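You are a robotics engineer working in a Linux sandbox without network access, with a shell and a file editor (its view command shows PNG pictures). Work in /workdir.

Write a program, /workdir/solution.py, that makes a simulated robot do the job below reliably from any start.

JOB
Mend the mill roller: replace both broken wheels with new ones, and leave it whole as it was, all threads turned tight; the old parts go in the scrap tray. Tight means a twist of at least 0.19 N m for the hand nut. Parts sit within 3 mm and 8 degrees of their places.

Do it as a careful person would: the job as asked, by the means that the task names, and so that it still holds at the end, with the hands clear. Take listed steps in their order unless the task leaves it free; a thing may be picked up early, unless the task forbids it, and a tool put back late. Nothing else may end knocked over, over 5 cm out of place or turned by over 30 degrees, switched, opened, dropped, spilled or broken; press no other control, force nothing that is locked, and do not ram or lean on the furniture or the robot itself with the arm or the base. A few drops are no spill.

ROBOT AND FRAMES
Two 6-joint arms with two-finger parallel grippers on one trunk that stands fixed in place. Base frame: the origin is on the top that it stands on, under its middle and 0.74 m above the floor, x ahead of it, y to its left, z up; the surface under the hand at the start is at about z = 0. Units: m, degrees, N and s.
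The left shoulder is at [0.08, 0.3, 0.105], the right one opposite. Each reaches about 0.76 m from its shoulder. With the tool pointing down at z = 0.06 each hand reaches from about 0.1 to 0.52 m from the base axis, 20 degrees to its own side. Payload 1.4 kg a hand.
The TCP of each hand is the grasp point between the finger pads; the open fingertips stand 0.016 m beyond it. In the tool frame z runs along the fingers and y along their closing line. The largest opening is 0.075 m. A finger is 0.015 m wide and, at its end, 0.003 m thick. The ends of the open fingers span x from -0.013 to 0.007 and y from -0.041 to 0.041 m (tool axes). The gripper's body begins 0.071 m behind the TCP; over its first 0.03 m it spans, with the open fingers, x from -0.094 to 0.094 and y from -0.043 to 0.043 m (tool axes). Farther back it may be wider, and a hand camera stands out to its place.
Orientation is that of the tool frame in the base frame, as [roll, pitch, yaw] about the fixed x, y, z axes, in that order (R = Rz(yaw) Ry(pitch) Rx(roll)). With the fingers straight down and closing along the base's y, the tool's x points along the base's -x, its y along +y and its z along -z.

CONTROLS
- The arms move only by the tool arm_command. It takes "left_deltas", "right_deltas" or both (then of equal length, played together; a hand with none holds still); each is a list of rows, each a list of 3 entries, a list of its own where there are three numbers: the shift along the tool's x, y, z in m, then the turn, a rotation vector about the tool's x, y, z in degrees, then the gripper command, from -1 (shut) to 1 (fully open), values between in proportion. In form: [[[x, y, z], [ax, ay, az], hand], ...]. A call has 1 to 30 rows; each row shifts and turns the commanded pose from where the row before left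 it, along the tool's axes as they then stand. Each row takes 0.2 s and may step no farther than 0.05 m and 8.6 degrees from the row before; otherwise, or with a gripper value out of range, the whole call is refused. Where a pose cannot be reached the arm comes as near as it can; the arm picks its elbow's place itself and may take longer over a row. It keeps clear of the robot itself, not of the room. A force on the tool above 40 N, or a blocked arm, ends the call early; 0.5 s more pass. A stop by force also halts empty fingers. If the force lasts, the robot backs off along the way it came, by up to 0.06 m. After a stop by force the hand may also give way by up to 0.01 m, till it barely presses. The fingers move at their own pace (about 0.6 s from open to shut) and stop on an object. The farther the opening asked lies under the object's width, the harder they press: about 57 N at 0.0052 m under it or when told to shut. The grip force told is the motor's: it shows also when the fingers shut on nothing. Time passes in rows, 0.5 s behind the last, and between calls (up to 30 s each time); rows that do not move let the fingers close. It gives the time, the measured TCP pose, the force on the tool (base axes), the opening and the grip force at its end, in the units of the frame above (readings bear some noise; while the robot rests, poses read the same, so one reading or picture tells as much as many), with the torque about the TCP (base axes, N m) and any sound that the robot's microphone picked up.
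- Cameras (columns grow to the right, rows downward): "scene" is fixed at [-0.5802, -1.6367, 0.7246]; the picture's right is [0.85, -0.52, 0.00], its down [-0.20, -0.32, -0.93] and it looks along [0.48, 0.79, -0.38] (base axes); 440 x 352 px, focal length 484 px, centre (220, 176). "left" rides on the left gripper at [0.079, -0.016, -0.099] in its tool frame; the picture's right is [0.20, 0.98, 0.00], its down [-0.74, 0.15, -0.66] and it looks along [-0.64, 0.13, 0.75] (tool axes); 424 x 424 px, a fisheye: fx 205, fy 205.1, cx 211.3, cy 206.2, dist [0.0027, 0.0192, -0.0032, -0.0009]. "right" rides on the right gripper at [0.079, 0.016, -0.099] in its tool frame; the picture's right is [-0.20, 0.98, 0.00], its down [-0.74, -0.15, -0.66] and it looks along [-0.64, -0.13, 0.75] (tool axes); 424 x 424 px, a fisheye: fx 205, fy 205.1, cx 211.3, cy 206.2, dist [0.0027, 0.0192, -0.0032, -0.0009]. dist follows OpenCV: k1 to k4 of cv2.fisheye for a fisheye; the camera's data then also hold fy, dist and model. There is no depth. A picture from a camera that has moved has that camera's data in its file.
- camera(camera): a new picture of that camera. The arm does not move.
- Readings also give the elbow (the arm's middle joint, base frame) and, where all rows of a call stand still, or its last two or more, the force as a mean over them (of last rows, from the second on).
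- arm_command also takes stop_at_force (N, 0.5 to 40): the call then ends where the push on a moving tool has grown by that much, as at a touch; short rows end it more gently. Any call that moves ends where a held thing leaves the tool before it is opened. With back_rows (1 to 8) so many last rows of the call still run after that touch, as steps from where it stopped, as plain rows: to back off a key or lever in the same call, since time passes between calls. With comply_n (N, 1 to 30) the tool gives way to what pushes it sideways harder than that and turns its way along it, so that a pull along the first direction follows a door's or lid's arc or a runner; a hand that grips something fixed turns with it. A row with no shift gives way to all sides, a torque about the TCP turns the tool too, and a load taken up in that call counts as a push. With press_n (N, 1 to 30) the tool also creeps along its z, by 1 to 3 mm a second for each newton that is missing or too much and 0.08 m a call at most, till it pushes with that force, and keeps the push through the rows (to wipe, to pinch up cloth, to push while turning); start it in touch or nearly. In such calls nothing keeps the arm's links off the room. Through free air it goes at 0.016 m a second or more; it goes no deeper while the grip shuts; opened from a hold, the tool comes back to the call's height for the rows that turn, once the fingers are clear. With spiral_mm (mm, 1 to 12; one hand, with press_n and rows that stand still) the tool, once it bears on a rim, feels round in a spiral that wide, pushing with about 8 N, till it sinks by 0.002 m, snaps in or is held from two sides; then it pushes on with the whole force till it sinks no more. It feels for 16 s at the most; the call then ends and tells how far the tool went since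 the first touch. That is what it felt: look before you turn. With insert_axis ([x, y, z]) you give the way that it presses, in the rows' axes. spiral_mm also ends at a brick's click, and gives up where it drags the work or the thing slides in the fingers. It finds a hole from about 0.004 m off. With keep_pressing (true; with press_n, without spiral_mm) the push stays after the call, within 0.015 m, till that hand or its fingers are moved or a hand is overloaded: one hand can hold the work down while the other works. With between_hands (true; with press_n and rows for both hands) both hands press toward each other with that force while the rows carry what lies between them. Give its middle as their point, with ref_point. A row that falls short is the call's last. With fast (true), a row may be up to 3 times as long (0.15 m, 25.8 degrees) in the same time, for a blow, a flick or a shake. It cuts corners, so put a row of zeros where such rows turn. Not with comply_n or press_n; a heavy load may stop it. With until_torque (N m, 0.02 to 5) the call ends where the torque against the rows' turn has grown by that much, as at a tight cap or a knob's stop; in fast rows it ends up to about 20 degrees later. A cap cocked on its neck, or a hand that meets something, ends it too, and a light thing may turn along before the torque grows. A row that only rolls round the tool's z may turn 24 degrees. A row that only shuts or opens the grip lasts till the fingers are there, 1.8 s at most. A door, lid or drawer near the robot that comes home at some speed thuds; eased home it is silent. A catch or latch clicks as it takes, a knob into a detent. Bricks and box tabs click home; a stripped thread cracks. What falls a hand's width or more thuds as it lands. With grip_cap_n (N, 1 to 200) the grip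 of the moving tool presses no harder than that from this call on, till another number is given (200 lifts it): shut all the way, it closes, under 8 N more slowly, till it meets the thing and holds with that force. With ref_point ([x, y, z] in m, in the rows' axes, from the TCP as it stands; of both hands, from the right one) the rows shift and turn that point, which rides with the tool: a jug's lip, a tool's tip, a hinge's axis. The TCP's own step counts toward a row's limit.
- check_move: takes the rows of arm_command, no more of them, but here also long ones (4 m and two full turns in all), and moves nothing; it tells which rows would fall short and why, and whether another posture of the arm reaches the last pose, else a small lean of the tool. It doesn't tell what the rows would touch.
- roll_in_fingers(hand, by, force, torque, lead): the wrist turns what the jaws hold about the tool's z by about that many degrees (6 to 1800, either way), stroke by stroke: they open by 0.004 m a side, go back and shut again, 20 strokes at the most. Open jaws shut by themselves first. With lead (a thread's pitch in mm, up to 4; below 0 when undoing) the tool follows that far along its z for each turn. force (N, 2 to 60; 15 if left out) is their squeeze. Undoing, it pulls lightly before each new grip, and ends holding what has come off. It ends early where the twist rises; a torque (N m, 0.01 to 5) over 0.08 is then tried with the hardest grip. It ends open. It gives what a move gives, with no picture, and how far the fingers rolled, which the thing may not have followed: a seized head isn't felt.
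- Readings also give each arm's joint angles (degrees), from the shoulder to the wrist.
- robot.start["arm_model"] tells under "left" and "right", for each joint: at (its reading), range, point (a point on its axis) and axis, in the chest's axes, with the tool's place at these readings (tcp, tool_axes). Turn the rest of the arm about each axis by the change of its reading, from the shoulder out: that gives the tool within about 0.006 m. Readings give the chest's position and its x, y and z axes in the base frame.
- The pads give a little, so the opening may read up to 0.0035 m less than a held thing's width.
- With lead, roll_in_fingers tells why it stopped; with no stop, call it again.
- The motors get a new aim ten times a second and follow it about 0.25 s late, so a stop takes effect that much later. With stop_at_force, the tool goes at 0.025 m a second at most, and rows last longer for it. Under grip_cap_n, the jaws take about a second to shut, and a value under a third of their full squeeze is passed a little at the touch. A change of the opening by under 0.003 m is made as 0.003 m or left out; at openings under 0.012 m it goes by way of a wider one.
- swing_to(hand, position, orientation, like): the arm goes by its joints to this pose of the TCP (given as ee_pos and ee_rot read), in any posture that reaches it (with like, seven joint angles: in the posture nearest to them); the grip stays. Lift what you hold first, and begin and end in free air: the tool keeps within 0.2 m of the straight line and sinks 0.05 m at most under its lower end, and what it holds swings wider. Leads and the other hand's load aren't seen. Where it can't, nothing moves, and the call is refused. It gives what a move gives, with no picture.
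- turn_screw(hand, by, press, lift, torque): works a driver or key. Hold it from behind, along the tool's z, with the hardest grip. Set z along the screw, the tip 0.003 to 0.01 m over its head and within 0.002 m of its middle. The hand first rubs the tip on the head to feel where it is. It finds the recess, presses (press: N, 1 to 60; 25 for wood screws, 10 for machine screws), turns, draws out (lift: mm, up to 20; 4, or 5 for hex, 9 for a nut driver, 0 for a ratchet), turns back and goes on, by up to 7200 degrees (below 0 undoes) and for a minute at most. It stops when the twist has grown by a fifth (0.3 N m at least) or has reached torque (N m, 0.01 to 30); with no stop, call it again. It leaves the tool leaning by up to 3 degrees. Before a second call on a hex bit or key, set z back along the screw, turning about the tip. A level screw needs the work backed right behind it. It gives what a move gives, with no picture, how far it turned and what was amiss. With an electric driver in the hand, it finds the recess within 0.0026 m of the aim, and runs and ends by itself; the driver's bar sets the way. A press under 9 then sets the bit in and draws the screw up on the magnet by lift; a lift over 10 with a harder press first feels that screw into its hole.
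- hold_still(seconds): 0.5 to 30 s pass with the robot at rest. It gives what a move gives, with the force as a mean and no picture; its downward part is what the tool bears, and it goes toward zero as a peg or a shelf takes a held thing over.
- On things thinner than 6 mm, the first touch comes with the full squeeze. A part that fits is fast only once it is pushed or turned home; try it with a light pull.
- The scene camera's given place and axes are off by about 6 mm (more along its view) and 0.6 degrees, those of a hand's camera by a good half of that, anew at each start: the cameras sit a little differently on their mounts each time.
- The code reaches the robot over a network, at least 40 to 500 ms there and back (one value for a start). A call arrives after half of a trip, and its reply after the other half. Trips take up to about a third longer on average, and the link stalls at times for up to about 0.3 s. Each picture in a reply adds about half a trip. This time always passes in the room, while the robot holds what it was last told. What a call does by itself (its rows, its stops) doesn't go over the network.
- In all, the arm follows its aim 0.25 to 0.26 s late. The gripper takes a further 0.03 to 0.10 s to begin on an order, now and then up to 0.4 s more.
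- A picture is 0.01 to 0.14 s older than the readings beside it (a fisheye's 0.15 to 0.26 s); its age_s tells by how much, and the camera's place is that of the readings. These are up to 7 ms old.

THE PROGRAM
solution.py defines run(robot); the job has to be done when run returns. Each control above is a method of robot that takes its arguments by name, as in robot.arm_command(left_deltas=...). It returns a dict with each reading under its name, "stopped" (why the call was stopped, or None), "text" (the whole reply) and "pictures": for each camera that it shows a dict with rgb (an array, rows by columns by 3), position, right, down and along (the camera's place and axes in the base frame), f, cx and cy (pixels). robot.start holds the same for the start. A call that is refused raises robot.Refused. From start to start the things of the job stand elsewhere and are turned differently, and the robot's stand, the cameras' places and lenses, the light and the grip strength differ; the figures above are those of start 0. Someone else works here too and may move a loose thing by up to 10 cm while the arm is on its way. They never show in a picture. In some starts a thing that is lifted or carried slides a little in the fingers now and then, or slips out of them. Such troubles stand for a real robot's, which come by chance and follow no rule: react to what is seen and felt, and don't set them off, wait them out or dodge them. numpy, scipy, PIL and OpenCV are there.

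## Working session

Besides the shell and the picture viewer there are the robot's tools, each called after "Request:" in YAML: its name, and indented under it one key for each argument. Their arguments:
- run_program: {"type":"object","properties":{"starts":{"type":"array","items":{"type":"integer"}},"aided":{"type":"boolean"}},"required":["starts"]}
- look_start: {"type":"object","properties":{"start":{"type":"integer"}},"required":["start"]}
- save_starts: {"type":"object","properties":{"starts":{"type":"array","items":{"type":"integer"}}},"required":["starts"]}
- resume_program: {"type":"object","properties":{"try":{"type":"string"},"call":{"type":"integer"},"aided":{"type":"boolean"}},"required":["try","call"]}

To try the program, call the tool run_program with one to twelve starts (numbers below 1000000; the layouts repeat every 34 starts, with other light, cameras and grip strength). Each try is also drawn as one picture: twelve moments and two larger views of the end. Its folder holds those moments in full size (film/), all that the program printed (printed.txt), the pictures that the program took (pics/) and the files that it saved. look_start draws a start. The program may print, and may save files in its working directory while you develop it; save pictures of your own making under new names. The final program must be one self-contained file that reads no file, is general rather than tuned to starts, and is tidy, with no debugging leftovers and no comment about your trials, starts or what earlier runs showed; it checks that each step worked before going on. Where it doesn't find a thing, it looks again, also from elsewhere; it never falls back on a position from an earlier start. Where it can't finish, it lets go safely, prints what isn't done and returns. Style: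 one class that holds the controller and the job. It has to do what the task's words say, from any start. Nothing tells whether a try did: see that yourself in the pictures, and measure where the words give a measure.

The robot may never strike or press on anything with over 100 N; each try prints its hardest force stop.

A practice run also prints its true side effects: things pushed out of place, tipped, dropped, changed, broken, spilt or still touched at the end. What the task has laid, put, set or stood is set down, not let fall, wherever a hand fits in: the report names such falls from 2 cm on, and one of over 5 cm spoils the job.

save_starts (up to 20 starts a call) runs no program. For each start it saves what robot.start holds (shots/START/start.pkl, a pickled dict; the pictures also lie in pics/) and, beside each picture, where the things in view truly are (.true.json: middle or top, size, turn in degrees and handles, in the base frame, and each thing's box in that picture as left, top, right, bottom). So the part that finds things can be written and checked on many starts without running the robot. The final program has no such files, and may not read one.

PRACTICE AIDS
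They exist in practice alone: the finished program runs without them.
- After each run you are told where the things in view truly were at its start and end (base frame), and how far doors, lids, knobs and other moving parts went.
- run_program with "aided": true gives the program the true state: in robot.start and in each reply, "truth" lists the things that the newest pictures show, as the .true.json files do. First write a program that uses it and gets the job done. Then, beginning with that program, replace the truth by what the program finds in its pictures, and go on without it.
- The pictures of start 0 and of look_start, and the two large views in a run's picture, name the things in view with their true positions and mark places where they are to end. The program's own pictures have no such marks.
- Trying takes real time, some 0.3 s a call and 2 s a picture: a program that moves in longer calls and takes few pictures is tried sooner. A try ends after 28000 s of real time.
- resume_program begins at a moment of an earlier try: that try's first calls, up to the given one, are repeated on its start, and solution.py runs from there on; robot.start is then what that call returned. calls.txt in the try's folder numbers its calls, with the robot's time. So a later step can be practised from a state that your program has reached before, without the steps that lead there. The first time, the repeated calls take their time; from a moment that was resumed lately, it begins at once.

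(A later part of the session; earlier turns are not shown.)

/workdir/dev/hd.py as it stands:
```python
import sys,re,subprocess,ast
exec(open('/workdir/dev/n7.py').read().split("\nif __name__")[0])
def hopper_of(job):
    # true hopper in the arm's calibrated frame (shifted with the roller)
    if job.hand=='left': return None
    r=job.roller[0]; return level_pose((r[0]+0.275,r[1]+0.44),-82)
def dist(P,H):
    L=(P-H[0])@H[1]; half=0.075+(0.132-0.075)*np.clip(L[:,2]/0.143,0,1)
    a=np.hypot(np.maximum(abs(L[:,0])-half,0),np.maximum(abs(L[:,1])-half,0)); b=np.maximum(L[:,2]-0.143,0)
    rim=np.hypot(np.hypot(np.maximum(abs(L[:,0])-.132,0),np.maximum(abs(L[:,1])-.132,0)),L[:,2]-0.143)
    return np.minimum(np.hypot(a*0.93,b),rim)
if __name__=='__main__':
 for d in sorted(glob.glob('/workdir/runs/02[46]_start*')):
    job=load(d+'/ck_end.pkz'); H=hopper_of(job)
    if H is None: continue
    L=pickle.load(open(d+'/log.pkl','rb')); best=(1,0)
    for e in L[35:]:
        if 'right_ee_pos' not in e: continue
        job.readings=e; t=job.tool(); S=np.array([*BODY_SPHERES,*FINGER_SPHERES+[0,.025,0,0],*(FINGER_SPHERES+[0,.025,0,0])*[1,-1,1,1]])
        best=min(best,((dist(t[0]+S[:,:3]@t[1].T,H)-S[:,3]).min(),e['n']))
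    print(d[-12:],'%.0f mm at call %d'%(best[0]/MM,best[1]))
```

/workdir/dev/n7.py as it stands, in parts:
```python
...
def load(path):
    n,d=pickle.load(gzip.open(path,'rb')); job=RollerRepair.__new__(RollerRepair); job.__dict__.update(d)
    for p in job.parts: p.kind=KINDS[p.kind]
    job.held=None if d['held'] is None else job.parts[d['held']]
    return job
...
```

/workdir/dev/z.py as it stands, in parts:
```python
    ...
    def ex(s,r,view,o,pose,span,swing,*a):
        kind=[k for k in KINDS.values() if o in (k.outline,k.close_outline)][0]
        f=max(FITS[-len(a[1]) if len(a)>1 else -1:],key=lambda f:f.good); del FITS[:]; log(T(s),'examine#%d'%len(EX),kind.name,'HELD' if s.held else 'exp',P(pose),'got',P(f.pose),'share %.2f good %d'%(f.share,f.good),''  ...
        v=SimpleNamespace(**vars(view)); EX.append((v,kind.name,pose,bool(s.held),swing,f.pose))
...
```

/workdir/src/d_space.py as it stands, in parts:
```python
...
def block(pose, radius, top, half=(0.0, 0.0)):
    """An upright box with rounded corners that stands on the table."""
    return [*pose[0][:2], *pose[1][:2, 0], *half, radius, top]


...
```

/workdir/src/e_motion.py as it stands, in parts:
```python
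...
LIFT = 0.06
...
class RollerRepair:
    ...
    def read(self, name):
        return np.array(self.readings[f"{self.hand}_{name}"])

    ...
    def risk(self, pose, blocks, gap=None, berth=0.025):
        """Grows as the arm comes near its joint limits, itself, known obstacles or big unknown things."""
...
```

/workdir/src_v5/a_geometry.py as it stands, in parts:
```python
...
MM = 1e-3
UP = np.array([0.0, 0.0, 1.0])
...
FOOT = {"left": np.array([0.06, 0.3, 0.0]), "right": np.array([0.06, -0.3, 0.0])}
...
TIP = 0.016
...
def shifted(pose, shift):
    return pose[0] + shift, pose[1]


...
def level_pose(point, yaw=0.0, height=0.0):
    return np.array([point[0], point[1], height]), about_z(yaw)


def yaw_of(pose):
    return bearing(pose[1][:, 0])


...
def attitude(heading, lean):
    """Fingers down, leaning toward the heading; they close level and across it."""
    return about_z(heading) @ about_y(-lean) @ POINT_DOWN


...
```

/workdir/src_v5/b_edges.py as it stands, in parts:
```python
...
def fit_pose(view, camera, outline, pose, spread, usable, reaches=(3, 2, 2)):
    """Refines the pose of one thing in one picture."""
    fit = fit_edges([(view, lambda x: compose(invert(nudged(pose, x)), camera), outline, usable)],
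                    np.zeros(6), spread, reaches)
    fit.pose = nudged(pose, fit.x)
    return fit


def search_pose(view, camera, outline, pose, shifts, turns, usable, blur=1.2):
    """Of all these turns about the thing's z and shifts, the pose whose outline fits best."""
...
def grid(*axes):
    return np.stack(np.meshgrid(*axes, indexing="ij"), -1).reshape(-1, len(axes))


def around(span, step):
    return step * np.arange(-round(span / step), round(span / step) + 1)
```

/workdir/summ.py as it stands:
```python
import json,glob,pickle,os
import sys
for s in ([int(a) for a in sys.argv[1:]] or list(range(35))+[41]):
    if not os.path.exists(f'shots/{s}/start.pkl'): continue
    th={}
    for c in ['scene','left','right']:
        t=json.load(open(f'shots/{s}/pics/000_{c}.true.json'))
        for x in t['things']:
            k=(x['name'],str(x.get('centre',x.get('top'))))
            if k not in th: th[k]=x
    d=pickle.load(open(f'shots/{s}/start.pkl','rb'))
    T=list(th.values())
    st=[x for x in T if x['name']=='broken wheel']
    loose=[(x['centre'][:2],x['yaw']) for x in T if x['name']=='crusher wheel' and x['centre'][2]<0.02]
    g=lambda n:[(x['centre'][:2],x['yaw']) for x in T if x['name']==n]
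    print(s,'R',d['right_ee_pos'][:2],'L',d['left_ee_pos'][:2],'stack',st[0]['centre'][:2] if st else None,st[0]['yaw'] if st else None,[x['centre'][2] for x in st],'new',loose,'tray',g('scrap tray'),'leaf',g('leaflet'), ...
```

```bash
cd /workdir && cat src/f_seeing.py; cat dev/z.py dev/z1.py dev/harness.py; cat /tmp/n1.py; cat dev/ed.py
```

```text
    # ------------------------------------------------------------ seeing

    def look(self):
        picture = self.robot.camera(camera=self.hand)["pictures"][self.hand]
        q = joint_angles(self.hand, compose(camera_pose(picture), invert(self.arm.mount)))
        view = SimpleNamespace(hand=self.hand, q=q, mount=self.arm.mount, gap=float(self.read("finger_gap")),
                               rgb=np.asarray(picture["rgb"], np.uint8), dist=np.array(picture["dist"]),
                               centre=np.array([picture["cx"], picture["cy"]]),
                               focal=np.array([picture["f"], picture["fy"]]))
        view.camera, view.usable = true_camera(view, self.arm.error), open_mask(view, self.arm.error)
        return view

    def look_from(self, pose):
        self.move(pose, rest=2)
        return self.look()

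    def note(self, view):
        hiders = [(self.roller[0], 0.034, 0, ROLLER_TOP), (np.zeros(2), 0.055, 0, 0.11), (np.array([-0.03, 0]), 0.05, 0, 0.3),
                  *((FOOT[hand], 0.055, 0, 0.16 if hand == self.hand else 0.3) for hand in HANDS)]
        if self.held:
            foot = compose(self.tool(), self.held.hold)[0]
            hiders.append((foot, self.held.kind.radius + 0.004, foot[2] - 0.003, foot[2] + self.held.kind.height + 0.003))
        note_view(self.chart, view, self.wood, hiders)
        update_distances(self.chart, self.covered(self.flat_blocks()))
        return view

    def covered(self, blocks):
        return block_distances(self.chart.cells.reshape(-1, 3), blocks).reshape(self.chart.seen.shape) < 0

    def raise_arms(self):
        """Straight up first and with shut fingers: a hand may start close beside something tall."""
        for self.hand in HANDS:
            position = self.tool()[0]
            direction, radius = azimuth(self.hand, position), np.linalg.norm((position - FOOT[self.hand])[:2])
            self.fingers(0.015)
            self.move(*(self.perch(direction, radius, height, lean=0) for height in (0.18, 0.24, 0.3)), rest=1)
            self.move(self.perch(direction, 0.18, 0.3))
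            self.fingers(FULL_GAP)
        return True

    def stow(self):
        self.move(self.perch(azimuth(self.hand, self.tool()[0]), 0.2, 0.32), self.perch(-45 * INWARD[self.hand], 0.28, 0.32))

    def find_roller(self):
        """Looks round with both hands for the hand nut, and calibrates the nearer arm above it."""
        for direction, radius, height in ((30, 0.17, 0.245), (65, 0.14, 0.245), (0, 0.14, 0.245), (100, 0.18, 0.245),
                                          (45, 0.28, 0.26), (-45, 0.2, 0.3)):
            for hand in HANDS[::-1]:
                self.hand = hand
                view = self.look_from(self.perch(direction * INWARD[hand], radius, height))
                for place, _ in seated_nuts(view, self.arm.error):
                    working, self.hand = sorted(HANDS, key=lambda side: np.linalg.norm(place - FOOT[side]))
                    if np.linalg.norm((place - FOOT[working])[:2]) < 0.42:
                        self.stow()
                        self.hand = working
                        if self.calibrate(place):
                            return True
        raise RuntimeError("the roller was not found")

    def calibrate(self, place):
        direction, radius = azimuth(self.hand, place), np.linalg.norm((place - FOOT[self.hand])[:2])
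        self.move(self.perch(direction, max(radius, 0.14), 0.245))
        views = [self.look_from(self.perch(direction + aside, max(radius + farther, 0.125), height, roll, lean))
                 for aside, farther, height, roll, lean in (
                     (0, 0, 0.225, 0, 17), (0, 0, 0.225, 45, 19), (0, 0, 0.225, 70, 22), (0, 0.03, 0.225, 0, 15),
                     (0, 0, 0.225, -45, 19), (0, 0, 0.225, -70, 22), (-25, -0.06, 0.225, 0, 27),
                     (0, -0.05, 0.25, 0, 35), (25, -0.06, 0.225, 0, 27))]
        found = calibration([views[index] for index in (0, 1, 4, 3, 2, 5, 6, 7, 8)])
        if found is None:
            return False
        self.arm.error, self.roller, nut = found
        for part in self.parts[:len(PILE)]:
            part.pose = nut if part.kind is HAND_NUT else levelled(self.roller, part.seat)
        self.wood, self.chart = wood_colour(views, self.arm.error), new_chart(FOOT[self.hand])
        for view in views:
            view.camera, view.usable = true_camera(view, self.arm.error), open_mask(view, self.arm.error)
            self.note(view)
        return True

    def survey(self, radius, offset):
        """Looks over all of the table within reach, except where there is no room for the hand."""
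        directions = [INWARD[self.hand] * (angle + offset) for angle in (-65, -30, 5, 40, 75, 110)]
        present = azimuth(self.hand, self.tool()[0])
        if abs(directions[0] - present) > abs(directions[-1] - present):
            directions.reverse()
        views = [view for view in (self.look_over(direction, radius) for direction in directions) if view]
        if views and self.hopper is None:
            self.hopper = hopper_pose(views, self.wood, FOOT[self.hand])

    def look_over(self, direction, radius):
        pose = self.perch(direction, radius, 0.235)
        if self.risk(pose, self.blocks()) >= 8:
            return None
        self.travel(pose)
        view = self.note(self.look())
        self.tray = tray_pose(self.chart) or self.tray
        return view

    def sightings(self, part, ignored=()):
        """Places in the chart that look like this part and that no other part accounts for."""
        others = [other.pose[0] for other in self.parts
                  if other is not part and other is not self.held and other.kind is part.kind and other.pose is not None]
        return [place for place in patches(self.chart, part.kind, self.covered(self.flat_blocks()))
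                if np.linalg.norm(place - FOOT[self.hand]) < 0.62
                and all(np.linalg.norm((place - other)[:2]) > 0.035 for other in [*others, *ignored])]

    def find(self, part):
        """Finds where a part lies, unless that is known: near its last place, else by looking round."""
        if part.pose is not None:
            return
        self.fingers(FULL_GAP)
        last = part.last_place
        if last is not None:
            if np.linalg.norm(last - self.roller[0]) < 0.06:
                part.pose, part.exact = self.seen_on_shaft(part), True
                if part.pose is not None:
                    return
            self.look_over(azimuth(self.hand, last), np.clip(np.linalg.norm(last - FOOT[self.hand]) - 0.08, 0.16, 0.36))
        for attempt, survey in enumerate((*SURVEYS, None)):
            places = self.sightings(part, self.mirages if attempt < 2 else ())
            near = [place for place in places if last is None or np.linalg.norm(place - last) < 0.15]
            if near or places and attempt > 0:
                part.pose, part.exact = level_pose((near or places)[0]), False
                return
            if survey:
                self.survey(*survey)
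        raise RuntimeError(f"a {part.kind.name} was not found")

    def examine(self, view, outline, pose, shifts, swing, spread, alike=(0,)):
        """The exact pose of a part that lies within these shifts and this swing of a pose, or None.

        Of the turns at which its teeth look alike, the one at which its bore fits too is taken.
        """
        pose = search_pose(view, view.camera, outline, pose, shifts, around(swing, 3), view.usable)
        fit = max((fit_pose(view, view.camera, outline, compose(pose, level_pose((0, 0), angle)), spread, view.usable)
                   for angle in alike), key=lambda fit: fit.good)
        return fit.pose if fit.share > 0.5 and fit.good > 20 else None

    def locate(self, view, kind, pose, span, swing, spread=(3, 3, 3, 1, 1, 3)):
        """The exact pose of a part that stands level near this pose, or None."""
        shifts = grid(around(span, 1.2 * MM), around(span, 1.2 * MM), [0])
        return self.examine(view, kind.outline, pose, shifts, swing, spread, np.arange(0, kind.period, 360 / kind.teeth))

    def seen_hold(self, part):
        """How a picture shows the part to sit in the fingers, where it may have slid along the pads."""
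        shifts = grid(around(7 * MM, 1.2 * MM), [0], around(7 * MM, 1.2 * MM)) @ part.hold[1]
        pose = self.examine(self.look(), part.kind.close_outline, compose(self.tool(), part.hold), shifts, 6,
                            (2, 2, 2, 2, 2, 3))
        return part.hold if pose is None else compose(invert(self.tool()), pose)

    def seen_on_shaft(self, part):
        """The pose in which the part is seen on the shaft, on its seat or caught higher up, or None."""
        self.travel(self.perch(azimuth(self.hand, self.roller[0]), np.linalg.norm(self.roller[0] - FOOT[self.hand]), 0.21))
        view, kind = self.look(), part.kind
        shifts = grid(around(3 * MM, 1.5 * MM), around(3 * MM, 1.5 * MM), np.arange(0, STUD_TOP + MM - part.seat, 2 * MM))
        pose = self.examine(view, kind.close_outline, levelled(self.roller, part.seat), shifts, kind.period / 2,
                            (2, 2, 2, 2, 2, 3), np.arange(0, kind.period, 360 / kind.teeth))
        if pose is not None and pose[0][2] < part.seat + 0.004 and kind is not HAND_NUT:
            return levelled(self.roller, part.seat)
        return pose and levelled(pose)
import traceback, functools
def instrument():
    C=RollerRepair
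    def wrap_(name,after):
        f=getattr(C,name)
        @functools.wraps(f)
        def g(self,*a,**k):
            r=f(self,*a,**k); after(self,r,*a,**k); return r
        setattr(C,name,g)
    def T(s): return '%4d %4.0fs'%(s.robot.n,s.readings.get('time_s',0))
    def P(p): return '(%.1f %.1f %.1f|%.1f t%.1f)'%(*(p[0]/MM),yaw_of(p),tilt_of(p)) if p is not None else None
    def log(*a): print(*a,file=LOG,flush=True)
    def ex(s,r,view,o,pose,span,swing,*a):
        kind=[k for k in KINDS.values() if o in (k.outline,k.close_outline)][0]
        f=max(FITS[-len(a[1]) if len(a)>1 else -1:],key=lambda f:f.good); del FITS[:]; log(T(s),'examine#%d'%len(EX),kind.name,'HELD' if s.held else 'exp',P(pose),'got',P(f.pose),'share %.2f good %d'%(f.share,f.good),'' if r is not None else 'REJECT')
        v=SimpleNamespace(**vars(view)); EX.append((v,kind.name,pose,bool(s.held),swing,f.pose))
    wrap_('examine',ex)
    wrap_('calibrate',lambda s,r,*a:log(T(s),'calibrate',r,s.hand,P(s.roller),s.arm.error.round(1)))
    wrap_('seen_on_shaft',lambda s,r,p:log(T(s),'on shaft',p.kind.name,P(r)))
    wrap_('survey',lambda s,r,*a:log(T(s),'survey tray',P(s.tray)))
    f2=C.find
    def find(s,p):
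        was=p.pose; f2(s,p)
        if was is None: log(T(s),'find',p.kind.name,P(p.pose))
    C.find=find
    wrap_('best_grasp',lambda s,r,p,m:log(T(s),'grasp',p.kind.name,'roll %.0f lean %d'%(wrap(r[0]-azimuth(s.hand,p.pose[0])),r[1])))
    wrap_('nut_range',lambda s,r:log(T(s),'nut range',r[0],np.array(r[1:])-azimuth(s.hand,s.roller[0])))
    wrap_('take',lambda s,r,p:log(T(s),'take gap %.1f'%(s.read('finger_gap')/MM),'at',P(p.pose),'hold',p.hold[0]/MM))
    wrap_('press',lambda s,r,*a,**k:log(T(s),'press',a,{x:y for x,y in k.items() if x!='poses'},P(compose(s.tool(),s.held.hold)) if s.held else '',s.read('force')))
    f1=C.lose
    def lose(s,p,how):
        if s.held: log(T(s),'SLIP',s.held.kind.name,P(compose(s.tool(),s.held.hold)))
        f1(s,p,how)
    C.lose=lose
    wrap_('turn_nut',lambda s,r,n,a,**k:log(T(s),'turn %.0f'%a,P(n.pose),'T %.2f'%s.read('ft_torque')[2],s.read('force'),(r or '')[28:60]))
    wrap_('nut_is_free',lambda s,r:r and log(T(s),'nut free'))
    f0=C.send
    def send(s,*a,**k):
        r=f0(s,*a,**k)
        if r and 'torque' not in r: log(T(s),'STOP',r[:110],P(s.tool()))
        for key in s.readings:
            if 'out of reach' in key: log(T(s),'OOR',str(s.readings[key])[:120],P(s.tool()))
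        snd=[l[:100] for l in s.readings['text'].split('\n') if any(w in l for w in('sound','heard','thud','click','crack'))]
        if snd: log(T(s),snd)
        return r
    C.send=send
    for n in ('remove','mount'):
        def mk(n):
            f=getattr(C,n)
            def g(s,p):
                i=[q is p for q in s.parts].index(True); log(T(s),'==',n,p.kind.name,i); save(s,'%s%d_%d'%(n,i,s.robot.n))
                try: return f(s,p)
                except InterruptedError as e: log(T(s),'TROUBLE',e); raise
            setattr(C,n,g)
        mk(n)
KINDS={k.name:k for k in (NEW_WHEEL,OLD_WHEEL,RING,DRIVE_GEAR,HAND_NUT)}
def save(s,name):
    import copy
    d={k:v for k,v in s.__dict__.items() if k not in('robot','last_fit','readings')}
    ps=[SimpleNamespace(**{**vars(p),'kind':p.kind.name}) for p in s.parts]
    d['held']=[p is s.held for p in s.parts].index(True) if s.held else None; d['parts']=ps
    if s.chart is not None: d['chart']=SimpleNamespace(**{k:(v.astype(np.float32) if v.dtype==float else v) for k,v in vars(s.chart).items()})
    import gzip
    pickle.dump((s.robot.n,d),gzip.open(f'ck_{name}.pkz','wb',1))
def revive(robot,path):
    import gzip
    n,d=pickle.load(gzip.open(path,'rb')); job=RollerRepair.__new__(RollerRepair); job.__dict__.update(d)
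    for p in job.parts: p.kind=KINDS[p.kind]
    job.held=None if d['held'] is None else job.parts[d['held']]
    job.robot=Logged(robot,n); job.readings=robot.start
    return job
def finish(job):
    save(job,'end'); pickle.dump(EX,open('ex.pkl','wb'))
    pickle.dump([{k:v for k,v in d.items() if k not in('pictures',)} for d in job.robot.log],open('log.pkl','wb'))
FITS=[]
_fp=fit_pose
def fit_pose(*a,**k):
    FITS.append(_fp(*a,**k)); return FITS[-1]
EX=[]; LOG=open('trace.txt','w')
instrument()
def run(robot):
    job=RollerRepair(Logged(robot))
    try: job.mend()
    except Exception: print(traceback.format_exc()[-600:])
    finally: finish(job)


# ---- dev harness
import pickle, os, time
np.set_printoptions(precision=2, suppress=True, linewidth=170)


class Logged:
    def __init__(s, robot, n=0):
        s.r, s.start, s.Refused, s.n, s.log = robot, robot.start, robot.Refused, n, [dict(robot.start)]

    def __getattr__(s, name):
        def f(**k):
            r = getattr(s.r, name)(**k)
            s.n += 1
            d = dict(r); d['call'] = (name, k); d['n'] = s.n
            s.log.append(d)
            return r
        return f


def things(d):
    T = d['truth']
    return T['things'] if isinstance(T, dict) else T


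def checkpoint(job, name):
    d = {k: v for k, v in job.__dict__.items() if k != 'robot'}
    pickle.dump((job.robot.n, d), open(f'ck_{name}.pkl', 'wb'))
    print('ck', name, job.robot.n)


def restore(robot, path):
    n, d = pickle.load(open(path, 'rb'))
    job = RollerRepair.__new__(RollerRepair)
    job.__dict__.update(d)
    job.robot = Logged(robot, n)
    job.robot.log[0] = dict(job.readings)
    return job


def dump(job, **extra):
    pickle.dump(job.robot.log, open('log.pkl', 'wb'))
    pickle.dump(extra, open('extra.pkl', 'wb'))
    checkpoint(job, 'end')


def tell(job, tag=''):
    p, R = job.tool()
    print(tag, 'p', p / MM, 'F', job.read('force'), 'T', job.read('ft_torque'), 'gap %.1f' % (job.read('finger_gap') / MM),
          'g', job.read('grasp_force'), job.readings['stopped'] or '', job.readings.get('sound', '') or '')
exec(open('/workdir/dev/vw.py').read())
EX=pickle.load(open('/workdir/runs/026_start46/ex.pkl','rb'))
ims=[]
for i in (35,36,37,38,39,40,45,46,50,52,55,57):
    v,k,pose,held,sw,got=EX[i]; out=[]; fits=[]
    for tilt,h,per in ((0,0.021,72),(180,0.0065,72),(90,0.0195,360),(65,0.02,360)):
        o=partial(tilted_nut_outline,tilt=tilt,height=h); t=time.time()
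        p0=level_pose((0.1165,-0.096) if i>36 else pose[0])
        p=search_pose(v,v.camera,o,p0,grid(around(.012,1.5*MM),around(.012,1.5*MM),[0]),around(per/2,6),v.usable)
        f=fit_pose(v,v.camera,o,p,(3,3,3,1,1,3),v.usable); fits.append((f.share,f,o))
        out.append('%d: %.2f/%d z%.1f %.1fs'%(tilt,f.share,f.good,f.pose[0][2]/MM,time.time()-t))
    _,f,o=max(fits,key=lambda a:a[0]); print(i,' | '.join(out),f.pose[0]/MM)
    P=o(compose(invert(f.pose),v.camera)[0]).points@f.pose[1].T+f.pose[0]
    ims.append(crop(v,P,45,4))
sheet(ims,4,'/workdir/pics/ex.png')
def sub(path, old, new):
    s=open(path).read()
    assert s.count(old)==1, (path, old, s.count(old))
    open(path,'w').write(s.replace(old,new))
def between(path, a, b, new):
    s=open(path).read(); i=s.index(a); j=s.index(b,i) if b else len(s)
    open(path,'w').write(s[:i]+new+s[j:])
```

View /workdir/pics/ex.png

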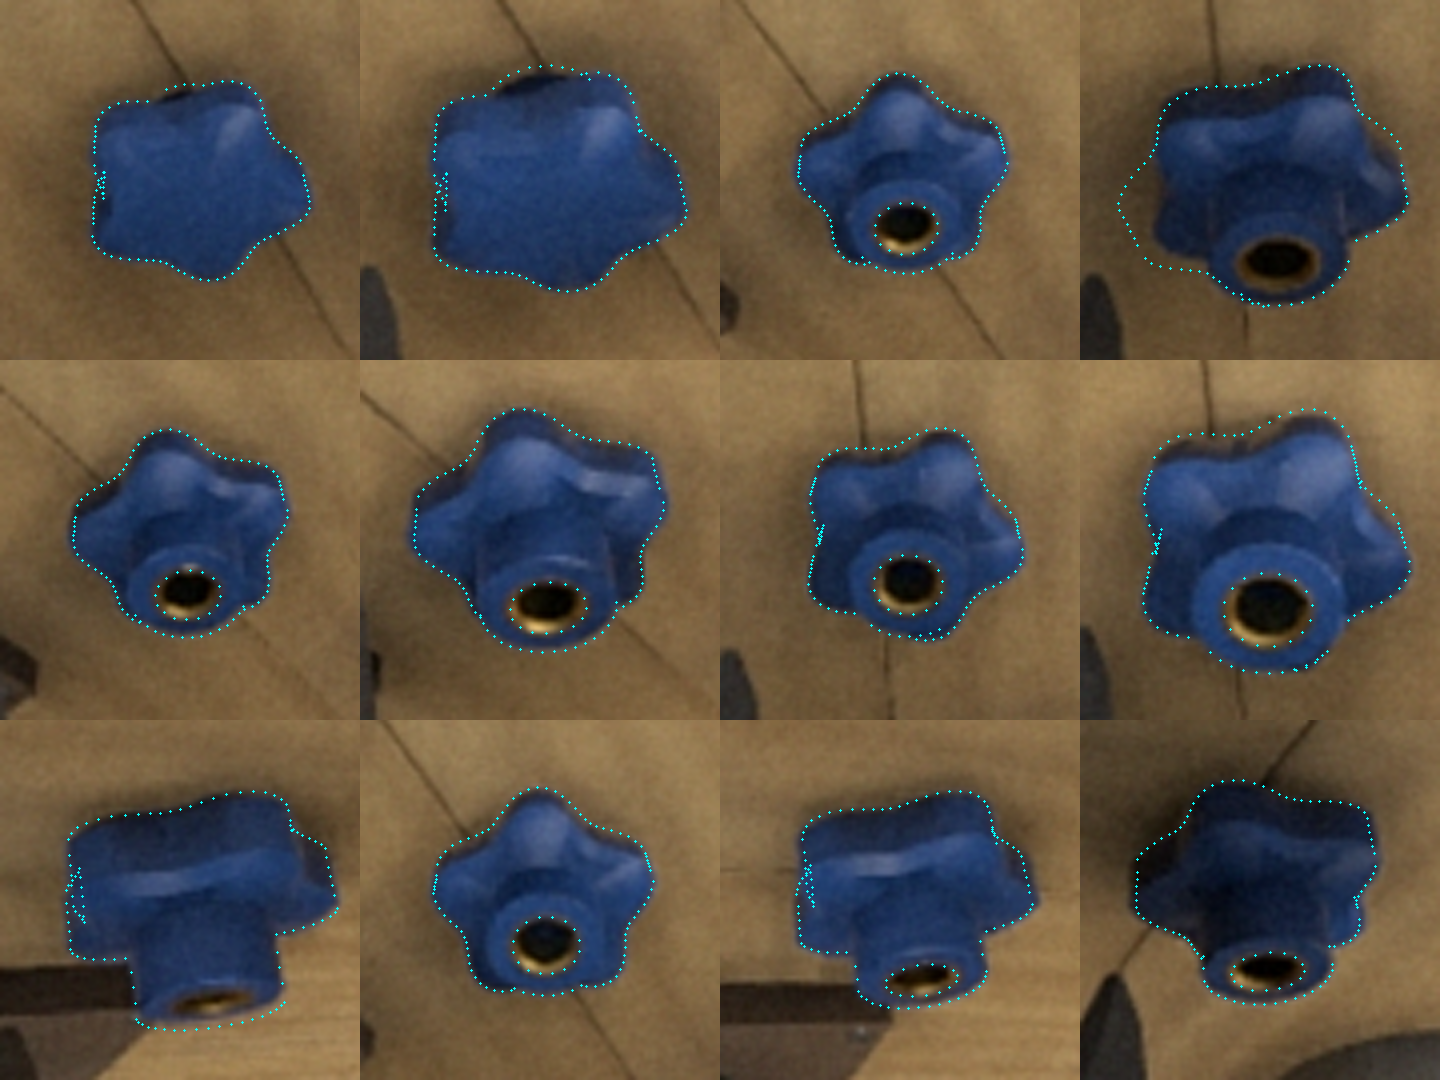

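```bash
cd /workdir && cat dev/vw.py; cat dev/tr.sh; ./dev/tr.sh 026 46 150 | sed -n '/== mount hand nut/,$p' | head -60; ls runs/026_start46
```

```text
exec(open('/workdir/dev/hd.py').read().split("\nif __name__")[0])
def view_at(d,job,n,gap=0.075):
    f=pic_files(d,job)[n]; p=json.load(open(f+'.json'))
    v=SimpleNamespace(hand=job.hand,q=joint_angles(job.hand,compose(camera_pose(p),invert(job.arm.mount))),mount=job.arm.mount,gap=gap,
      rgb=cv2.imread(f+'.png')[...,::-1].copy(),dist=np.array(p['dist']),centre=np.array([p['cx'],p['cy']]),focal=np.array([p['f'],p['fy']]),n=n)
    v.camera,v.usable=true_camera(v,job.arm.error),open_mask(v,job.arm.error); return v
import functools
@functools.cache
def _pf(d,hand):
    L=pickle.load(open(d+'/log.pkl','rb')); ns=[e['n'] for e in L[1:] if e['call'][0]=='camera' and e['call'][1]['camera']==hand]
    fs=sorted(glob.glob(f'{d}/pics/*_{hand}.png'),key=lambda f:int(f.split('/')[-1].split('_')[0]))[1:]
    return {n:f[:-4] for n,f in zip(ns,fs)}
def pic_files(d,job): return _pf(d,job.hand)
def pic_numbers(d,job): return list(pic_files(d,job))
def survey_views(d,job):
    T=open(d+'/trace.txt').read().split('\n'); a=[int(l.split()[0]) for l in T if 'calibrate True' in l][0]; b=[int(l.split()[0]) for l in T if 'survey' in l][0]
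    return [view_at(d,job,n) for n in pic_numbers(d,job) if a<n<=b]
def crop(v,P,half=80,scale=3,centre=None):
    uv=pixels(v,v.camera,P); c=(uv.mean(0) if centre is None else centre).astype(int); x0,y0=np.clip(c-half,0,424-2*half)
    im=cv2.resize(v.rgb[y0:y0+2*half,x0:x0+2*half],None,fx=scale,fy=scale,interpolation=cv2.INTER_CUBIC)
    for p in uv: cv2.circle(im,tuple(np.rint((p-[x0,y0]+.5)*scale-.5).astype(int).tolist()),1,(0,255,255),-1)
    return im
def sheet(ims,cols,path):
    ims=list(ims)+[0*ims[0]]*(-len(ims)%cols)
    cv2.imwrite(path,np.vstack([np.hstack(ims[i:i+cols]) for i in range(0,len(ims),cols)])[...,::-1])
#!/bin/bash
# compact trace: run start [width]
cut -c1-${3:-170} /workdir/runs/$1_start$2/trace.txt | grep -v " turn \| grasp " | awk '!(/examine.*hand nut exp/ && /1[45][0-9]\.[0-9]\|/ && !/REJECT/)'
 398  752s == mount hand nut 0
 401  757s examine#35 hand nut exp (132.5 -30.1 0.0|-68.4 t0.0) got (131.5 -31.9 -0.3|-68.4 t0.8) share 0.92 good 61 
 403  760s examine#36 hand nut exp (131.5 -31.9 -0.3|-68.4 t0.0) got (132.4 -32.2 0.2|-68.3 t0.4) share 0.89 good 59 
 408  767s take gap 47.0 at (132.4 -32.2 0.2|-68.3 t0.0) hold [ 2.93  0.   19.27]
 409  769s SLIP hand nut (133.7 -29.7 58.0|-68.2 t0.0)
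 409  769s TROUBLE the hand nut slipped out of the fingers
 409  769s == mount hand nut 0
 412  773s find hand nut (117.2 -95.1 0.0|0.0 t0.0)
 415  778s examine#37 hand nut exp (115.4 -97.7 0.0|0.0 t0.0) got (117.1 -93.3 -11.3|28.6 t0.4) share 0.58 good 46 
 417  781s examine#38 hand nut exp (117.1 -93.3 -11.3|28.6 t0.0) got (119.1 -95.0 -12.4|27.8 t1.4) share 0.69 good 46 
 418  784s STOP stopped in row 4 (right hand): the force on the tool passed its limit at 49 N (the readings are from after the (116.9 -96.9 18.0|-79.3
 418  784s TROUBLE stopped in row 4 (right hand): the force on the tool passed its limit at 49 N (the readings are from after the stop); the commanded
 418  784s == mount hand nut 0
 421  787s examine#39 hand nut exp (119.1 -95.0 -12.4|27.8 t0.0) got (118.3 -92.6 -12.9|27.7 t0.3) share 0.76 good 59 
 423  790s examine#40 hand nut exp (118.3 -92.6 -12.9|27.7 t0.0) got (118.4 -93.3 -12.6|28.4 t0.4) share 0.75 good 58 
 425  793s STOP stopped in row 2 (right hand): the force on the tool passed its limit at 56 N (the readings are from after the (114.2 -102.0 17.8|-116
 425  793s TROUBLE stopped in row 2 (right hand): the force on the tool passed its limit at 56 N (the readings are from after the stop); the commanded
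 425  793s == mount hand nut 0
 428  797s examine#41 hand nut exp (118.4 -93.3 -12.6|28.4 t0.0) got (116.5 -92.6 -13.1|28.5 t0.7) share 0.63 good 41 
 430  800s examine#42 hand nut exp (116.5 -92.6 -13.1|28.5 t0.0) got (117.3 -92.5 -13.1|29.1 t0.9) share 0.60 good 40 
 432  803s STOP stopped in row 2 (right hand): the force on the tool passed its limit at 58 N (the readings are from after the (116.6 -93.0 17.6|-151.
 432  803s TROUBLE stopped in row 2 (right hand): the force on the tool passed its limit at 58 N (the readings are from after the stop); the commanded
 432  803s == mount hand nut 0
 435  806s examine#43 hand nut exp (117.3 -92.5 -13.1|29.1 t0.0) got (115.3 -93.2 -14.0|28.5 t1.7) share 0.76 good 50 
 437  808s examine#44 hand nut exp (115.3 -93.2 -14.0|28.5 t0.0) got (117.0 -93.2 -14.1|27.2 t0.3) share 0.75 good 49 
 438  811s STOP stopped in row 4 (right hand): the force on the tool passed its limit at 48 N (the readings are from after the (113.4 -96.1 18.0|-150.
 438  811s TROUBLE stopped in row 4 (right hand): the force on the tool passed its limit at 48 N (the readings are from after the stop); the commanded
 438  811s == mount hand nut 0
 441  816s examine#45 hand nut exp (117.0 -93.2 -14.1|27.2 t0.0) got (118.2 -89.1 -16.6|26.0 t0.6) share 0.53 good 34 
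 443  818s examine#46 hand nut exp (118.2 -89.1 -16.6|26.0 t0.0) got (119.9 -87.6 -18.2|27.6 t0.6) share 0.41 good 28 REJECT
 443  818s TROUBLE the hand nut is not where it was
 443  818s == mount hand nut 0
 446  823s find hand nut (120.1 -98.3 0.0|0.0 t0.0)
 449  828s examine#47 hand nut exp (117.8 -98.6 0.0|0.0 t0.0) got (119.0 -94.6 -9.1|28.4 t1.2) share 0.66 good 42 
 451  834s examine#48 hand nut exp (119.0 -94.6 -9.1|28.4 t0.0) got (116.8 -92.2 -11.9|27.9 t0.6) share 0.77 good 60 
 453  837s STOP stopped in row 2 (right hand): the force on the tool passed its limit at 57 N (the readings are from after the (106.8 -92.0 18.0|172.9
 453  837s TROUBLE stopped in row 2 (right hand): the force on the tool passed its limit at 57 N (the readings are from after the stop); the commanded
 453  837s == mount hand nut 0
 456  843s examine#49 hand nut exp (116.8 -92.2 -11.9|27.9 t0.0) got (118.4 -92.7 -12.2|27.7 t0.2) share 0.67 good 46 
 458  848s examine#50 hand nut exp (118.4 -92.7 -12.2|27.7 t0.0) got (114.6 -93.5 -14.4|30.6 t1.5) share 0.48 good 32 REJECT
 458  848s TROUBLE the hand nut is not where it was
 458  848s == mount hand nut 0
 461  854s find hand nut (116.1 -98.2 0.0|0.0 t0.0)
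 464  858s examine#51 hand nut exp (117.6 -98.5 0.0|0.0 t0.0) got (120.0 -99.1 -3.7|25.7 t0.1) share 0.41 good 26 REJECT
 464  858s TROUBLE the hand nut is not where it was
 464  858s == mount hand nut 0
 479  880s survey tray (205.7 -444.7 0.0|90.0 t0.0)
 491  901s survey tray (201.9 -444.7 0.0|90.0 t0.0)
 491  901s find hand nut (119.8 -88.9 0.0|0.0 t0.0)
 494  908s examine#52 hand nut exp (116.1 -96.0 0.0|0.0 t0.0) got (118.0 -92.8 -9.3|26.2 t0.2) share 0.39 good 31 REJECT
 494  908s TROUBLE the hand nut is not where it was
 494  908s == mount hand nut 0
 509  931s survey tray (203.6 -444.7 0.0|90.0 t0.0)
 521  953s survey tray (201.9 -444.8 0.0|90.0 t0.0)
 521  953s find hand nut (119.6 -88.8 0.0|0.0 t0.0)
 524  959s examine#53 hand nut exp (116.2 -96.0 0.0|0.0 t0.0) got (117.8 -93.5 -11.2|27.8 t0.9) share 0.65 good 52 
 526  963s examine#54 hand nut exp (117.8 -93.5 -11.2|27.8 t0.0) got (118.4 -94.0 -10.9|28.0 t0.4) share 0.72 good 48 
 528  966s STOP stopped in row 2 (right hand): the force on the tool passed its limit at 45 N (the readings are from after the (116.1 -91.1 17.2|-80.6
 528  966s TROUBLE stopped in row 2 (right hand): the force on the tool passed its limit at 45 N (the readings are from after the stop); the commanded
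 528  966s == mount hand nut 0
calls.txt
ck_end.pkz
ck_mount0_398.pkz
ck_mount0_409.pkz
ck_mount0_418.pkz
ck_mount0_425.pkz
ck_mount0_432.pkz
ck_mount0_438.pkz
ck_mount0_443.pkz
ck_mount0_453.pkz
ck_mount0_458.pkz
ck_mount0_464.pkz
ck_mount0_494.pkz
ck_mount0_528.pkz
ck_mount1_376.pkz
ck_mount2_353.pkz
ck_mount4_307.pkz
ck_mount6_281.pkz
ck_mount7_328.pkz
ck_remove0_44.pkz
ck_remove1_196.pkz
ck_remove2_213.pkz
ck_remove3_228.pkz
ck_remove4_247.pkz
ck_remove5_264.pkz
ex.pkl
film
film.png
log.pkl
pics
printed.txt
solution.py
trace.txt
```

```bash
cd /workdir && grep -H "SLIP" runs/*/trace.txt | cut -c1-140; ls runs | wc -l; grep -l "slipped\|left the tool" runs/*/printed.txt | wc -l; cat dev/n7.py | head -40; cat dev/off.py
```

```text
runs/024_start10/trace.txt: 199  361s SLIP broken wheel (201.5 -147.0 168.8|90.6 t0.9)
runs/024_start16/trace.txt: 281  545s SLIP new wheel (159.1 -53.8 44.8|-31.4 t0.5)
runs/024_start18/trace.txt: 216  390s SLIP gear (364.1 -156.7 78.3|111.7 t0.4)
runs/024_start18/trace.txt: 229  409s SLIP gear (379.0 -161.7 55.5|18.3 t0.1)
runs/024_start18/trace.txt: 249  438s SLIP gear (365.0 -223.1 52.6|19.6 t0.3)
runs/024_start18/trace.txt: 408  714s SLIP new wheel (267.0 -35.7 52.1|6.0 t0.1)
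runs/024_start32/trace.txt: 205  406s SLIP gear (221.5 -195.7 169.1|-89.1 t0.6)
runs/026_start109/trace.txt: 302  477s SLIP hand nut (120.1 -199.1 185.4|-135.1 t10.2)
runs/026_start109/trace.txt: 331  521s SLIP hand nut (111.6 -199.4 183.1|-170.4 t11.5)
runs/026_start46/trace.txt: 409  769s SLIP hand nut (133.7 -29.7 58.0|-68.2 t0.0)
62
7
import sys,gzip
exec(open('/workdir/dev/off.py').read().split("if __name__")[0])
KINDS={k.name:k for k in (NEW_WHEEL,OLD_WHEEL,RING,DRIVE_GEAR,HAND_NUT)}
def load(path):
    n,d=pickle.load(gzip.open(path,'rb')); job=RollerRepair.__new__(RollerRepair); job.__dict__.update(d)
    for p in job.parts: p.kind=KINDS[p.kind]
    job.held=None if d['held'] is None else job.parts[d['held']]
    return job
def terms(self,pose,blocks,gap):
    q = motor_angles(self.hand, pose, self.arm.error)
    margin = joint_margin(q)
    if q is None: return None
    shoulder, elbow, wrist, read = arm_chain(self.hand, q)
    centres = read[0] + SELF_SPHERES[:, :3] * [1, INWARD[self.hand], 1] @ read[1].T
    own = (np.linalg.norm(centres - np.linspace(shoulder, elbow, 14)[:, None], axis=-1) - SELF_SPHERES[:, 3]).min()
    return q,margin,own/MM,self.risk(pose,blocks,gap)
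if __name__=='__main__':
  job=load('/workdir/runs/024_start41/ck_remove0_42.pkz')
  az=azimuth(job.hand,job.roller[0]); print(az,np.linalg.norm(job.roller[0]-FOOT[job.hand]))
  blocks=job.blocks([job.roller])
  for lean in (0,10,15,20,25,30,35,40):
    print('lean',lean)
    for roll in range(-90,91,15):
        g=grasp(HAND_NUT,level_pose(job.roller[0],az+roll,NUT_SEAT),az+roll,lean)
        t=[terms(job,shifted(g,r*UP),blocks,NUT_OPENING) for r in (0,0.018)]
        print('  ',roll,*[('q %s m %.0f own %.0f risk %.1f'%x if x else None) for x in t])
import glob,pickle,sys,json,time
exec(''.join(open(_f).read() for _f in sorted(glob.glob('/workdir/src/*.py'))))
np.set_printoptions(precision=1,suppress=True,linewidth=170)
def mk(n):
    S=pickle.load(open(f'/workdir/shots/{n}/start.pkl','rb')); job=RollerRepair(SimpleNamespace(start=S))
    return job,None
def setup(job,stack,tray):
    job.roller=stack; job.tray=tray
    job.hand=min(HANDS,key=lambda h:np.linalg.norm(stack[0]-FOOT[h])); job.chart=new_chart(FOOT[job.hand]); job.chart.open=np.ones(job.chart.seen.shape)
if __name__=='__main__':
  import subprocess,re,ast
  for line in subprocess.run(['python3','/workdir/summ.py',*sys.argv[1:]],capture_output=True,text=True).stdout.strip().split('\n'):
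    n=int(line.split()[0]); m=re.search(r'stack (\[.*?\]) (\S+) .* new (\[.*\]) tray (\[.*?\)\]) leaf',line)
    if not m: continue
    job,_=mk(n); tr=ast.literal_eval(m[4])[0]; setup(job,level_pose(ast.literal_eval(m[1]),float(m[2])),level_pose(*tr))
    job.parts=[new_part(NEW_WHEEL,s,level_pose(p,y)) for (p,y),s in zip(ast.literal_eval(m[3]),(0.08,0.08))]
    out=[]
    for p in job.parts:
        try:
            h,l=job.best_grasp(p,True); g=grasp(p.kind,p.pose,h,l); s=job.strain(g,job.blocks([p]),job.opening(p.kind),LIFT)
            ms=job.mountings(p,compose(invert(g),p.pose))[0][0]
            out.append('r%.2f roll %4.0f lean %3d s %5.1f m %6.1f'%(np.linalg.norm(p.pose[0]-FOOT[job.hand]),wrap(h-azimuth(job.hand,p.pose[0])),l,s,ms))
        except RuntimeError as e: out.append(str(e))
    print(n,' | '.join(out),flush=True)
```

```bash
cd /workdir && cat > /tmp/f1.py <<'E'
exec(open('/workdir/dev/n7.py').read().split("if __name__=='__main__':\n  job")[0])
job=load('/workdir/runs/026_start46/ck_mount0_409.pkz'); job.hopper=None
job.readings={job.hand+'_finger_gap':0.066}
job.chart.open[:]=1
far=[block(level_pose((5,5)),0.01,0.01)]
for lean,z in ((-35,0.004),(-35,0.02),(45,0.005),(45,0.02)):
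    print('lean',lean,'tips z',z)
    for r in (0.15,0.2,0.25,0.3,0.35,0.4,0.45,0.5):
        out=[]
        for roll in range(-105,106,15):
            ax=attitude(roll,lean); g=(FOOT[job.hand]+[r,0,z]-TIP*ax[:,2],ax)
            s=sum(job.risk(shifted(g,h*UP),far,0.066) for h in (0,LIFT))
            out.append('%5.1f'%s if s<100 else '    -')
        print('  r %.2f'%r,*out)
E
python3 /tmp/f1.py
```

```text
lean -35 tips z 0.004
  r 0.15   9.7   0.8   0.0   0.8   2.3     -     -     -     -     -   2.2   0.7   0.0   0.1   3.8
  r 0.20   0.0   0.0   0.0   1.5     -     -     -     -     -     -     -   1.4   0.0   0.0   0.0
  r 0.25   0.0   0.0   0.1     -     -     -     -     -     -     -     -     -   0.1   0.0   0.0
  r 0.30   0.0   0.0   1.3     -     -     -     -     -     -     -     -     -   1.1   0.0   0.0
  r 0.35   0.0   0.0     -     -     -     -     -     -     -     -     -     -     -   0.0   0.0
  r 0.40   0.0   0.4     -     -     -     -     -     -     -     -     -     -     -   0.3   0.0
  r 0.45   0.0     -     -     -     -     -     -     -     -     -     -     -     -     -   0.0
  r 0.50   0.0     -     -     -     -     -     -     -     -     -     -     -     -     -   0.0
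lean -35 tips z 0.02
  r 0.15  11.4   1.0   1.2     -     -     -     -     -     -     -     -   3.0   1.1   0.1   4.5
  r 0.20   0.0   0.0   0.9     -     -     -     -     -     -     -     -     -   0.7   0.0   0.0
  r 0.25   0.0   0.0   1.5     -     -     -     -     -     -     -     -     -   1.3   0.0   0.0
  r 0.30   0.0   0.0     -     -     -     -     -     -     -     -     -     -     -   0.0   0.0
  r 0.35   0.0   0.0     -     -     -     -     -     -     -     -     -     -     -   0.0   0.0
  r 0.40   0.0   2.1     -     -     -     -     -     -     -     -     -     -     -   1.8   0.0
  r 0.45   0.0     -     -     -     -     -     -     -     -     -     -     -     -     -   0.0
  r 0.50   1.1     -     -     -     -     -     -     -     -     -     -     -     -     -   0.9
lean 45 tips z 0.005
  r 0.15     -     -  18.1  24.2  19.7  19.7     -     -     -     -     -     -     -     -     -
  r 0.20     -     -   3.1   3.1   3.1   4.3     -     -     -     -   3.1   3.1   3.2     -     -
  r 0.25     -   6.7   3.1   3.1   3.1   3.1   8.4     -     -   3.2   3.1   3.1   3.1     -     -
  r 0.30     -   3.4   3.1   3.1   3.1   3.1   3.1   3.1   3.1   3.1   3.1   3.1   3.1     -     -
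  r 0.35     -   3.8   3.1   3.1   3.1   3.1   3.1   3.1   3.1   3.1   3.1   3.1   3.1   5.3     -
  r 0.40     -     -   3.1   3.1   3.1   3.1   3.1   3.1   3.1   3.1   3.1   3.1   3.1     -     -
  r 0.45     -     -   3.1   3.1   3.1   3.1   3.1   3.1   3.1   3.1   3.1   3.1   3.1     -     -
  r 0.50     -     -   3.5   3.1   3.1   3.1   3.1   3.1   3.1   3.1   3.1   3.1   3.7     -     -
lean 45 tips z 0.02
  r 0.15     -     -     -  22.1  16.8  16.6     -     -     -     -  25.6  25.4     -     -     -
  r 0.20     -     -   0.1   0.1   0.1   1.3     -     -     -     -   0.1   0.1   0.1     -     -
  r 0.25     -   3.6   0.1   0.1   0.1   0.1   5.4     -     -   0.2   0.1   0.1   0.1     -     -
  r 0.30     -   1.6   0.1   0.1   0.1   0.1   0.1   0.1   0.1   0.1   0.1   0.1   0.1     -     -
  r 0.35     -   2.7   0.1   0.1   0.1   0.1   0.1   0.1   0.1   0.1   0.1   0.1   0.1     -     -
  r 0.40     -     -   0.1   0.1   0.1   0.1   0.1   0.1   0.1   0.1   0.1   0.1   0.1     -     -
  r 0.45     -     -   0.1   0.1   0.1   0.1   0.1   0.1   0.1   0.1   0.1   0.1   0.1     -     -
  r 0.50     -     -   3.0   0.1   0.1   0.1   0.1   0.1   0.1   0.1   0.1   0.1     -     -     -
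```

```bash
cd /workdir && cat > /tmp/n2.py <<'E'
exec(open('/workdir/dev/vw.py').read())
EX=pickle.load(open('/workdir/runs/026_start46/ex.pkl','rb'))
for i in range(35,len(EX)):
    v,k,pose,held,sw,got=EX[i]; out=[]; fits=[]
    for tilt,h,per in ((0,0.021,72),(180,0.0065,72),(180,0.008,72),(90,0.0195,360),(65,0.02,360)):
        o=partial(tilted_nut_outline,tilt=tilt,height=h) if tilt else nut_outline
        p0=level_pose((0.1165,-0.096) if i>36 else pose[0])
        p=search_pose(v,v.camera,o,p0,grid(around(.012,1.5*MM),around(.012,1.5*MM),[0]),around(per/2,6),v.usable)
        f=fit_pose(v,v.camera,o,p,(3,3,3,1,1,3),v.usable); fits.append((f.share,f,o))
        out.append('%3d: %.2f z%5.1f'%(tilt,f.share,f.pose[0][2]/MM))
    print(i,' | '.join(out),fits[1][1].pose[0]/MM, '%.1f'%yaw_of(fits[1][1].pose))
E
python3 /tmp/n2.py
```

```text
35   0: 0.92 z -0.3 | 180: 0.29 z  1.7 | 180: 0.35 z -0.8 |  90: 0.36 z  3.1 |  65: 0.54 z -1.2 [133.4 -24.4   1.7] 2.1
36   0: 0.89 z  0.2 | 180: 0.35 z  1.9 | 180: 0.36 z  0.6 |  90: 0.27 z -0.6 |  65: 0.46 z -0.9 [135.6 -25.1   1.9] 18.1
37   0: 0.27 z -1.9 | 180: 0.76 z  1.2 | 180: 0.72 z -0.3 |  90: 0.27 z -2.7 |  65: 0.31 z -2.5 [117.3 -92.5   1.2] 27.9
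38   0: 0.52 z -0.3 | 180: 0.51 z  0.2 | 180: 0.55 z -0.4 |  90: 0.60 z -3.1 |  65: 0.33 z -2.9 [119.4 -92.7   0.2] 28.5
39   0: 0.42 z -1.9 | 180: 0.72 z  1.0 | 180: 0.71 z -0.6 |  90: 0.41 z -2.4 |  65: 0.19 z  4.3 [118.5 -92.4   1. ] 27.6
40   0: 0.36 z  0.1 | 180: 0.65 z  0.5 | 180: 0.64 z -0.6 |  90: 0.36 z  0.5 |  65: 0.29 z -0.6 [119.1 -92.5   0.5] 28.5
41   0: 0.47 z -2.2 | 180: 0.64 z  0.9 | 180: 0.66 z -0.1 |  90: 0.63 z -2.3 |  65: 0.35 z -2.2 [116.6 -92.5   0.9] 29.3
42   0: 0.46 z -0.1 | 180: 0.57 z  1.6 | 180: 0.61 z  0.1 |  90: 0.63 z -1.4 |  65: 0.32 z -2.7 [117.1 -93.4   1.6] 27.6
43   0: 0.49 z  1.6 | 180: 0.63 z -1.6 | 180: 0.62 z -2.8 |  90: 0.55 z -4.3 |  65: 0.31 z -1.6 [117.5 -92.1  -1.6] 28.7
44   0: 0.64 z -1.6 | 180: 0.56 z -1.8 | 180: 0.56 z -1.2 |  90: 0.36 z -1.0 |  65: 0.26 z  0.5 [119.2 -93.1  -1.8] 27.7
45   0: 0.70 z -9.5 | 180: 0.65 z  4.3 | 180: 0.63 z  2.9 |  90: 0.35 z -1.0 |  65: 0.46 z -1.1 [118.4 -93.8   4.3] 28.3
46   0: 0.35 z -2.0 | 180: 0.64 z  4.8 | 180: 0.64 z  3.4 |  90: 0.38 z -1.8 |  65: 0.41 z -2.2 [119.3 -95.3   4.8] 27.5
47   0: 0.44 z -3.7 | 180: 0.63 z  1.0 | 180: 0.61 z -0.1 |  90: 0.38 z -4.5 |  65: 0.54 z -7.1 [118.2 -91.8   1. ] 26.0
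48   0: 0.24 z  0.4 | 180: 0.67 z  0.3 | 180: 0.65 z -0.9 |  90: 0.40 z  0.9 |  65: 0.32 z -0.9 [118.7 -92.8   0.3] 28.2
49   0: 0.63 z -9.5 | 180: 0.64 z  4.9 | 180: 0.67 z  3.4 |  90: 0.34 z  0.8 |  65: 0.40 z -0.4 [118.5 -94.7   4.9] 28.1
50   0: 0.48 z  1.0 | 180: 0.47 z -0.6 | 180: 0.51 z -1.4 |  90: 0.26 z -1.0 |  65: 0.23 z -1.9 [115.2 -94.2  -0.6] 28.6
51   0: 0.41 z -2.5 | 180: 0.68 z  2.1 | 180: 0.64 z  0.7 |  90: 0.35 z -0.5 |  65: 0.53 z -7.4 [118.5 -92.5   2.1] 27.7
52   0: 0.53 z-10.0 | 180: 0.63 z  3.9 | 180: 0.70 z  3.8 |  90: 0.27 z -1.0 |  65: 0.22 z -1.2 [117.6 -94.2   3.9] 27.5
53   0: 0.65 z-11.1 | 180: 0.63 z  2.5 | 180: 0.63 z  1.3 |  90: 0.20 z -3.0 |  65: 0.28 z  3.6 [118.  -93.    2.5] 27.4
54   0: 0.35 z  0.9 | 180: 0.63 z  3.3 | 180: 0.67 z  2.3 |  90: 0.43 z -3.2 |  65: 0.46 z -2.6 [118.3 -94.    3.3] -43.3
55   0: 0.52 z -2.5 | 180: 0.64 z -3.4 | 180: 0.53 z -3.3 |  90: 0.39 z -2.0 |  65: 0.36 z -2.8 [118.7 -93.1  -3.4] 26.6
56   0: 0.52 z -2.5 | 180: 0.64 z -3.4 | 180: 0.53 z -3.3 |  90: 0.39 z -2.0 |  65: 0.36 z -2.8 [118.7 -93.1  -3.4] 26.6
57   0: 0.49 z -1.4 | 180: 0.65 z -0.8 | 180: 0.64 z -1.7 |  90: 0.29 z  1.9 |  65: 0.30 z -0.2 [119.1 -91.   -0.8] 26.4
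```

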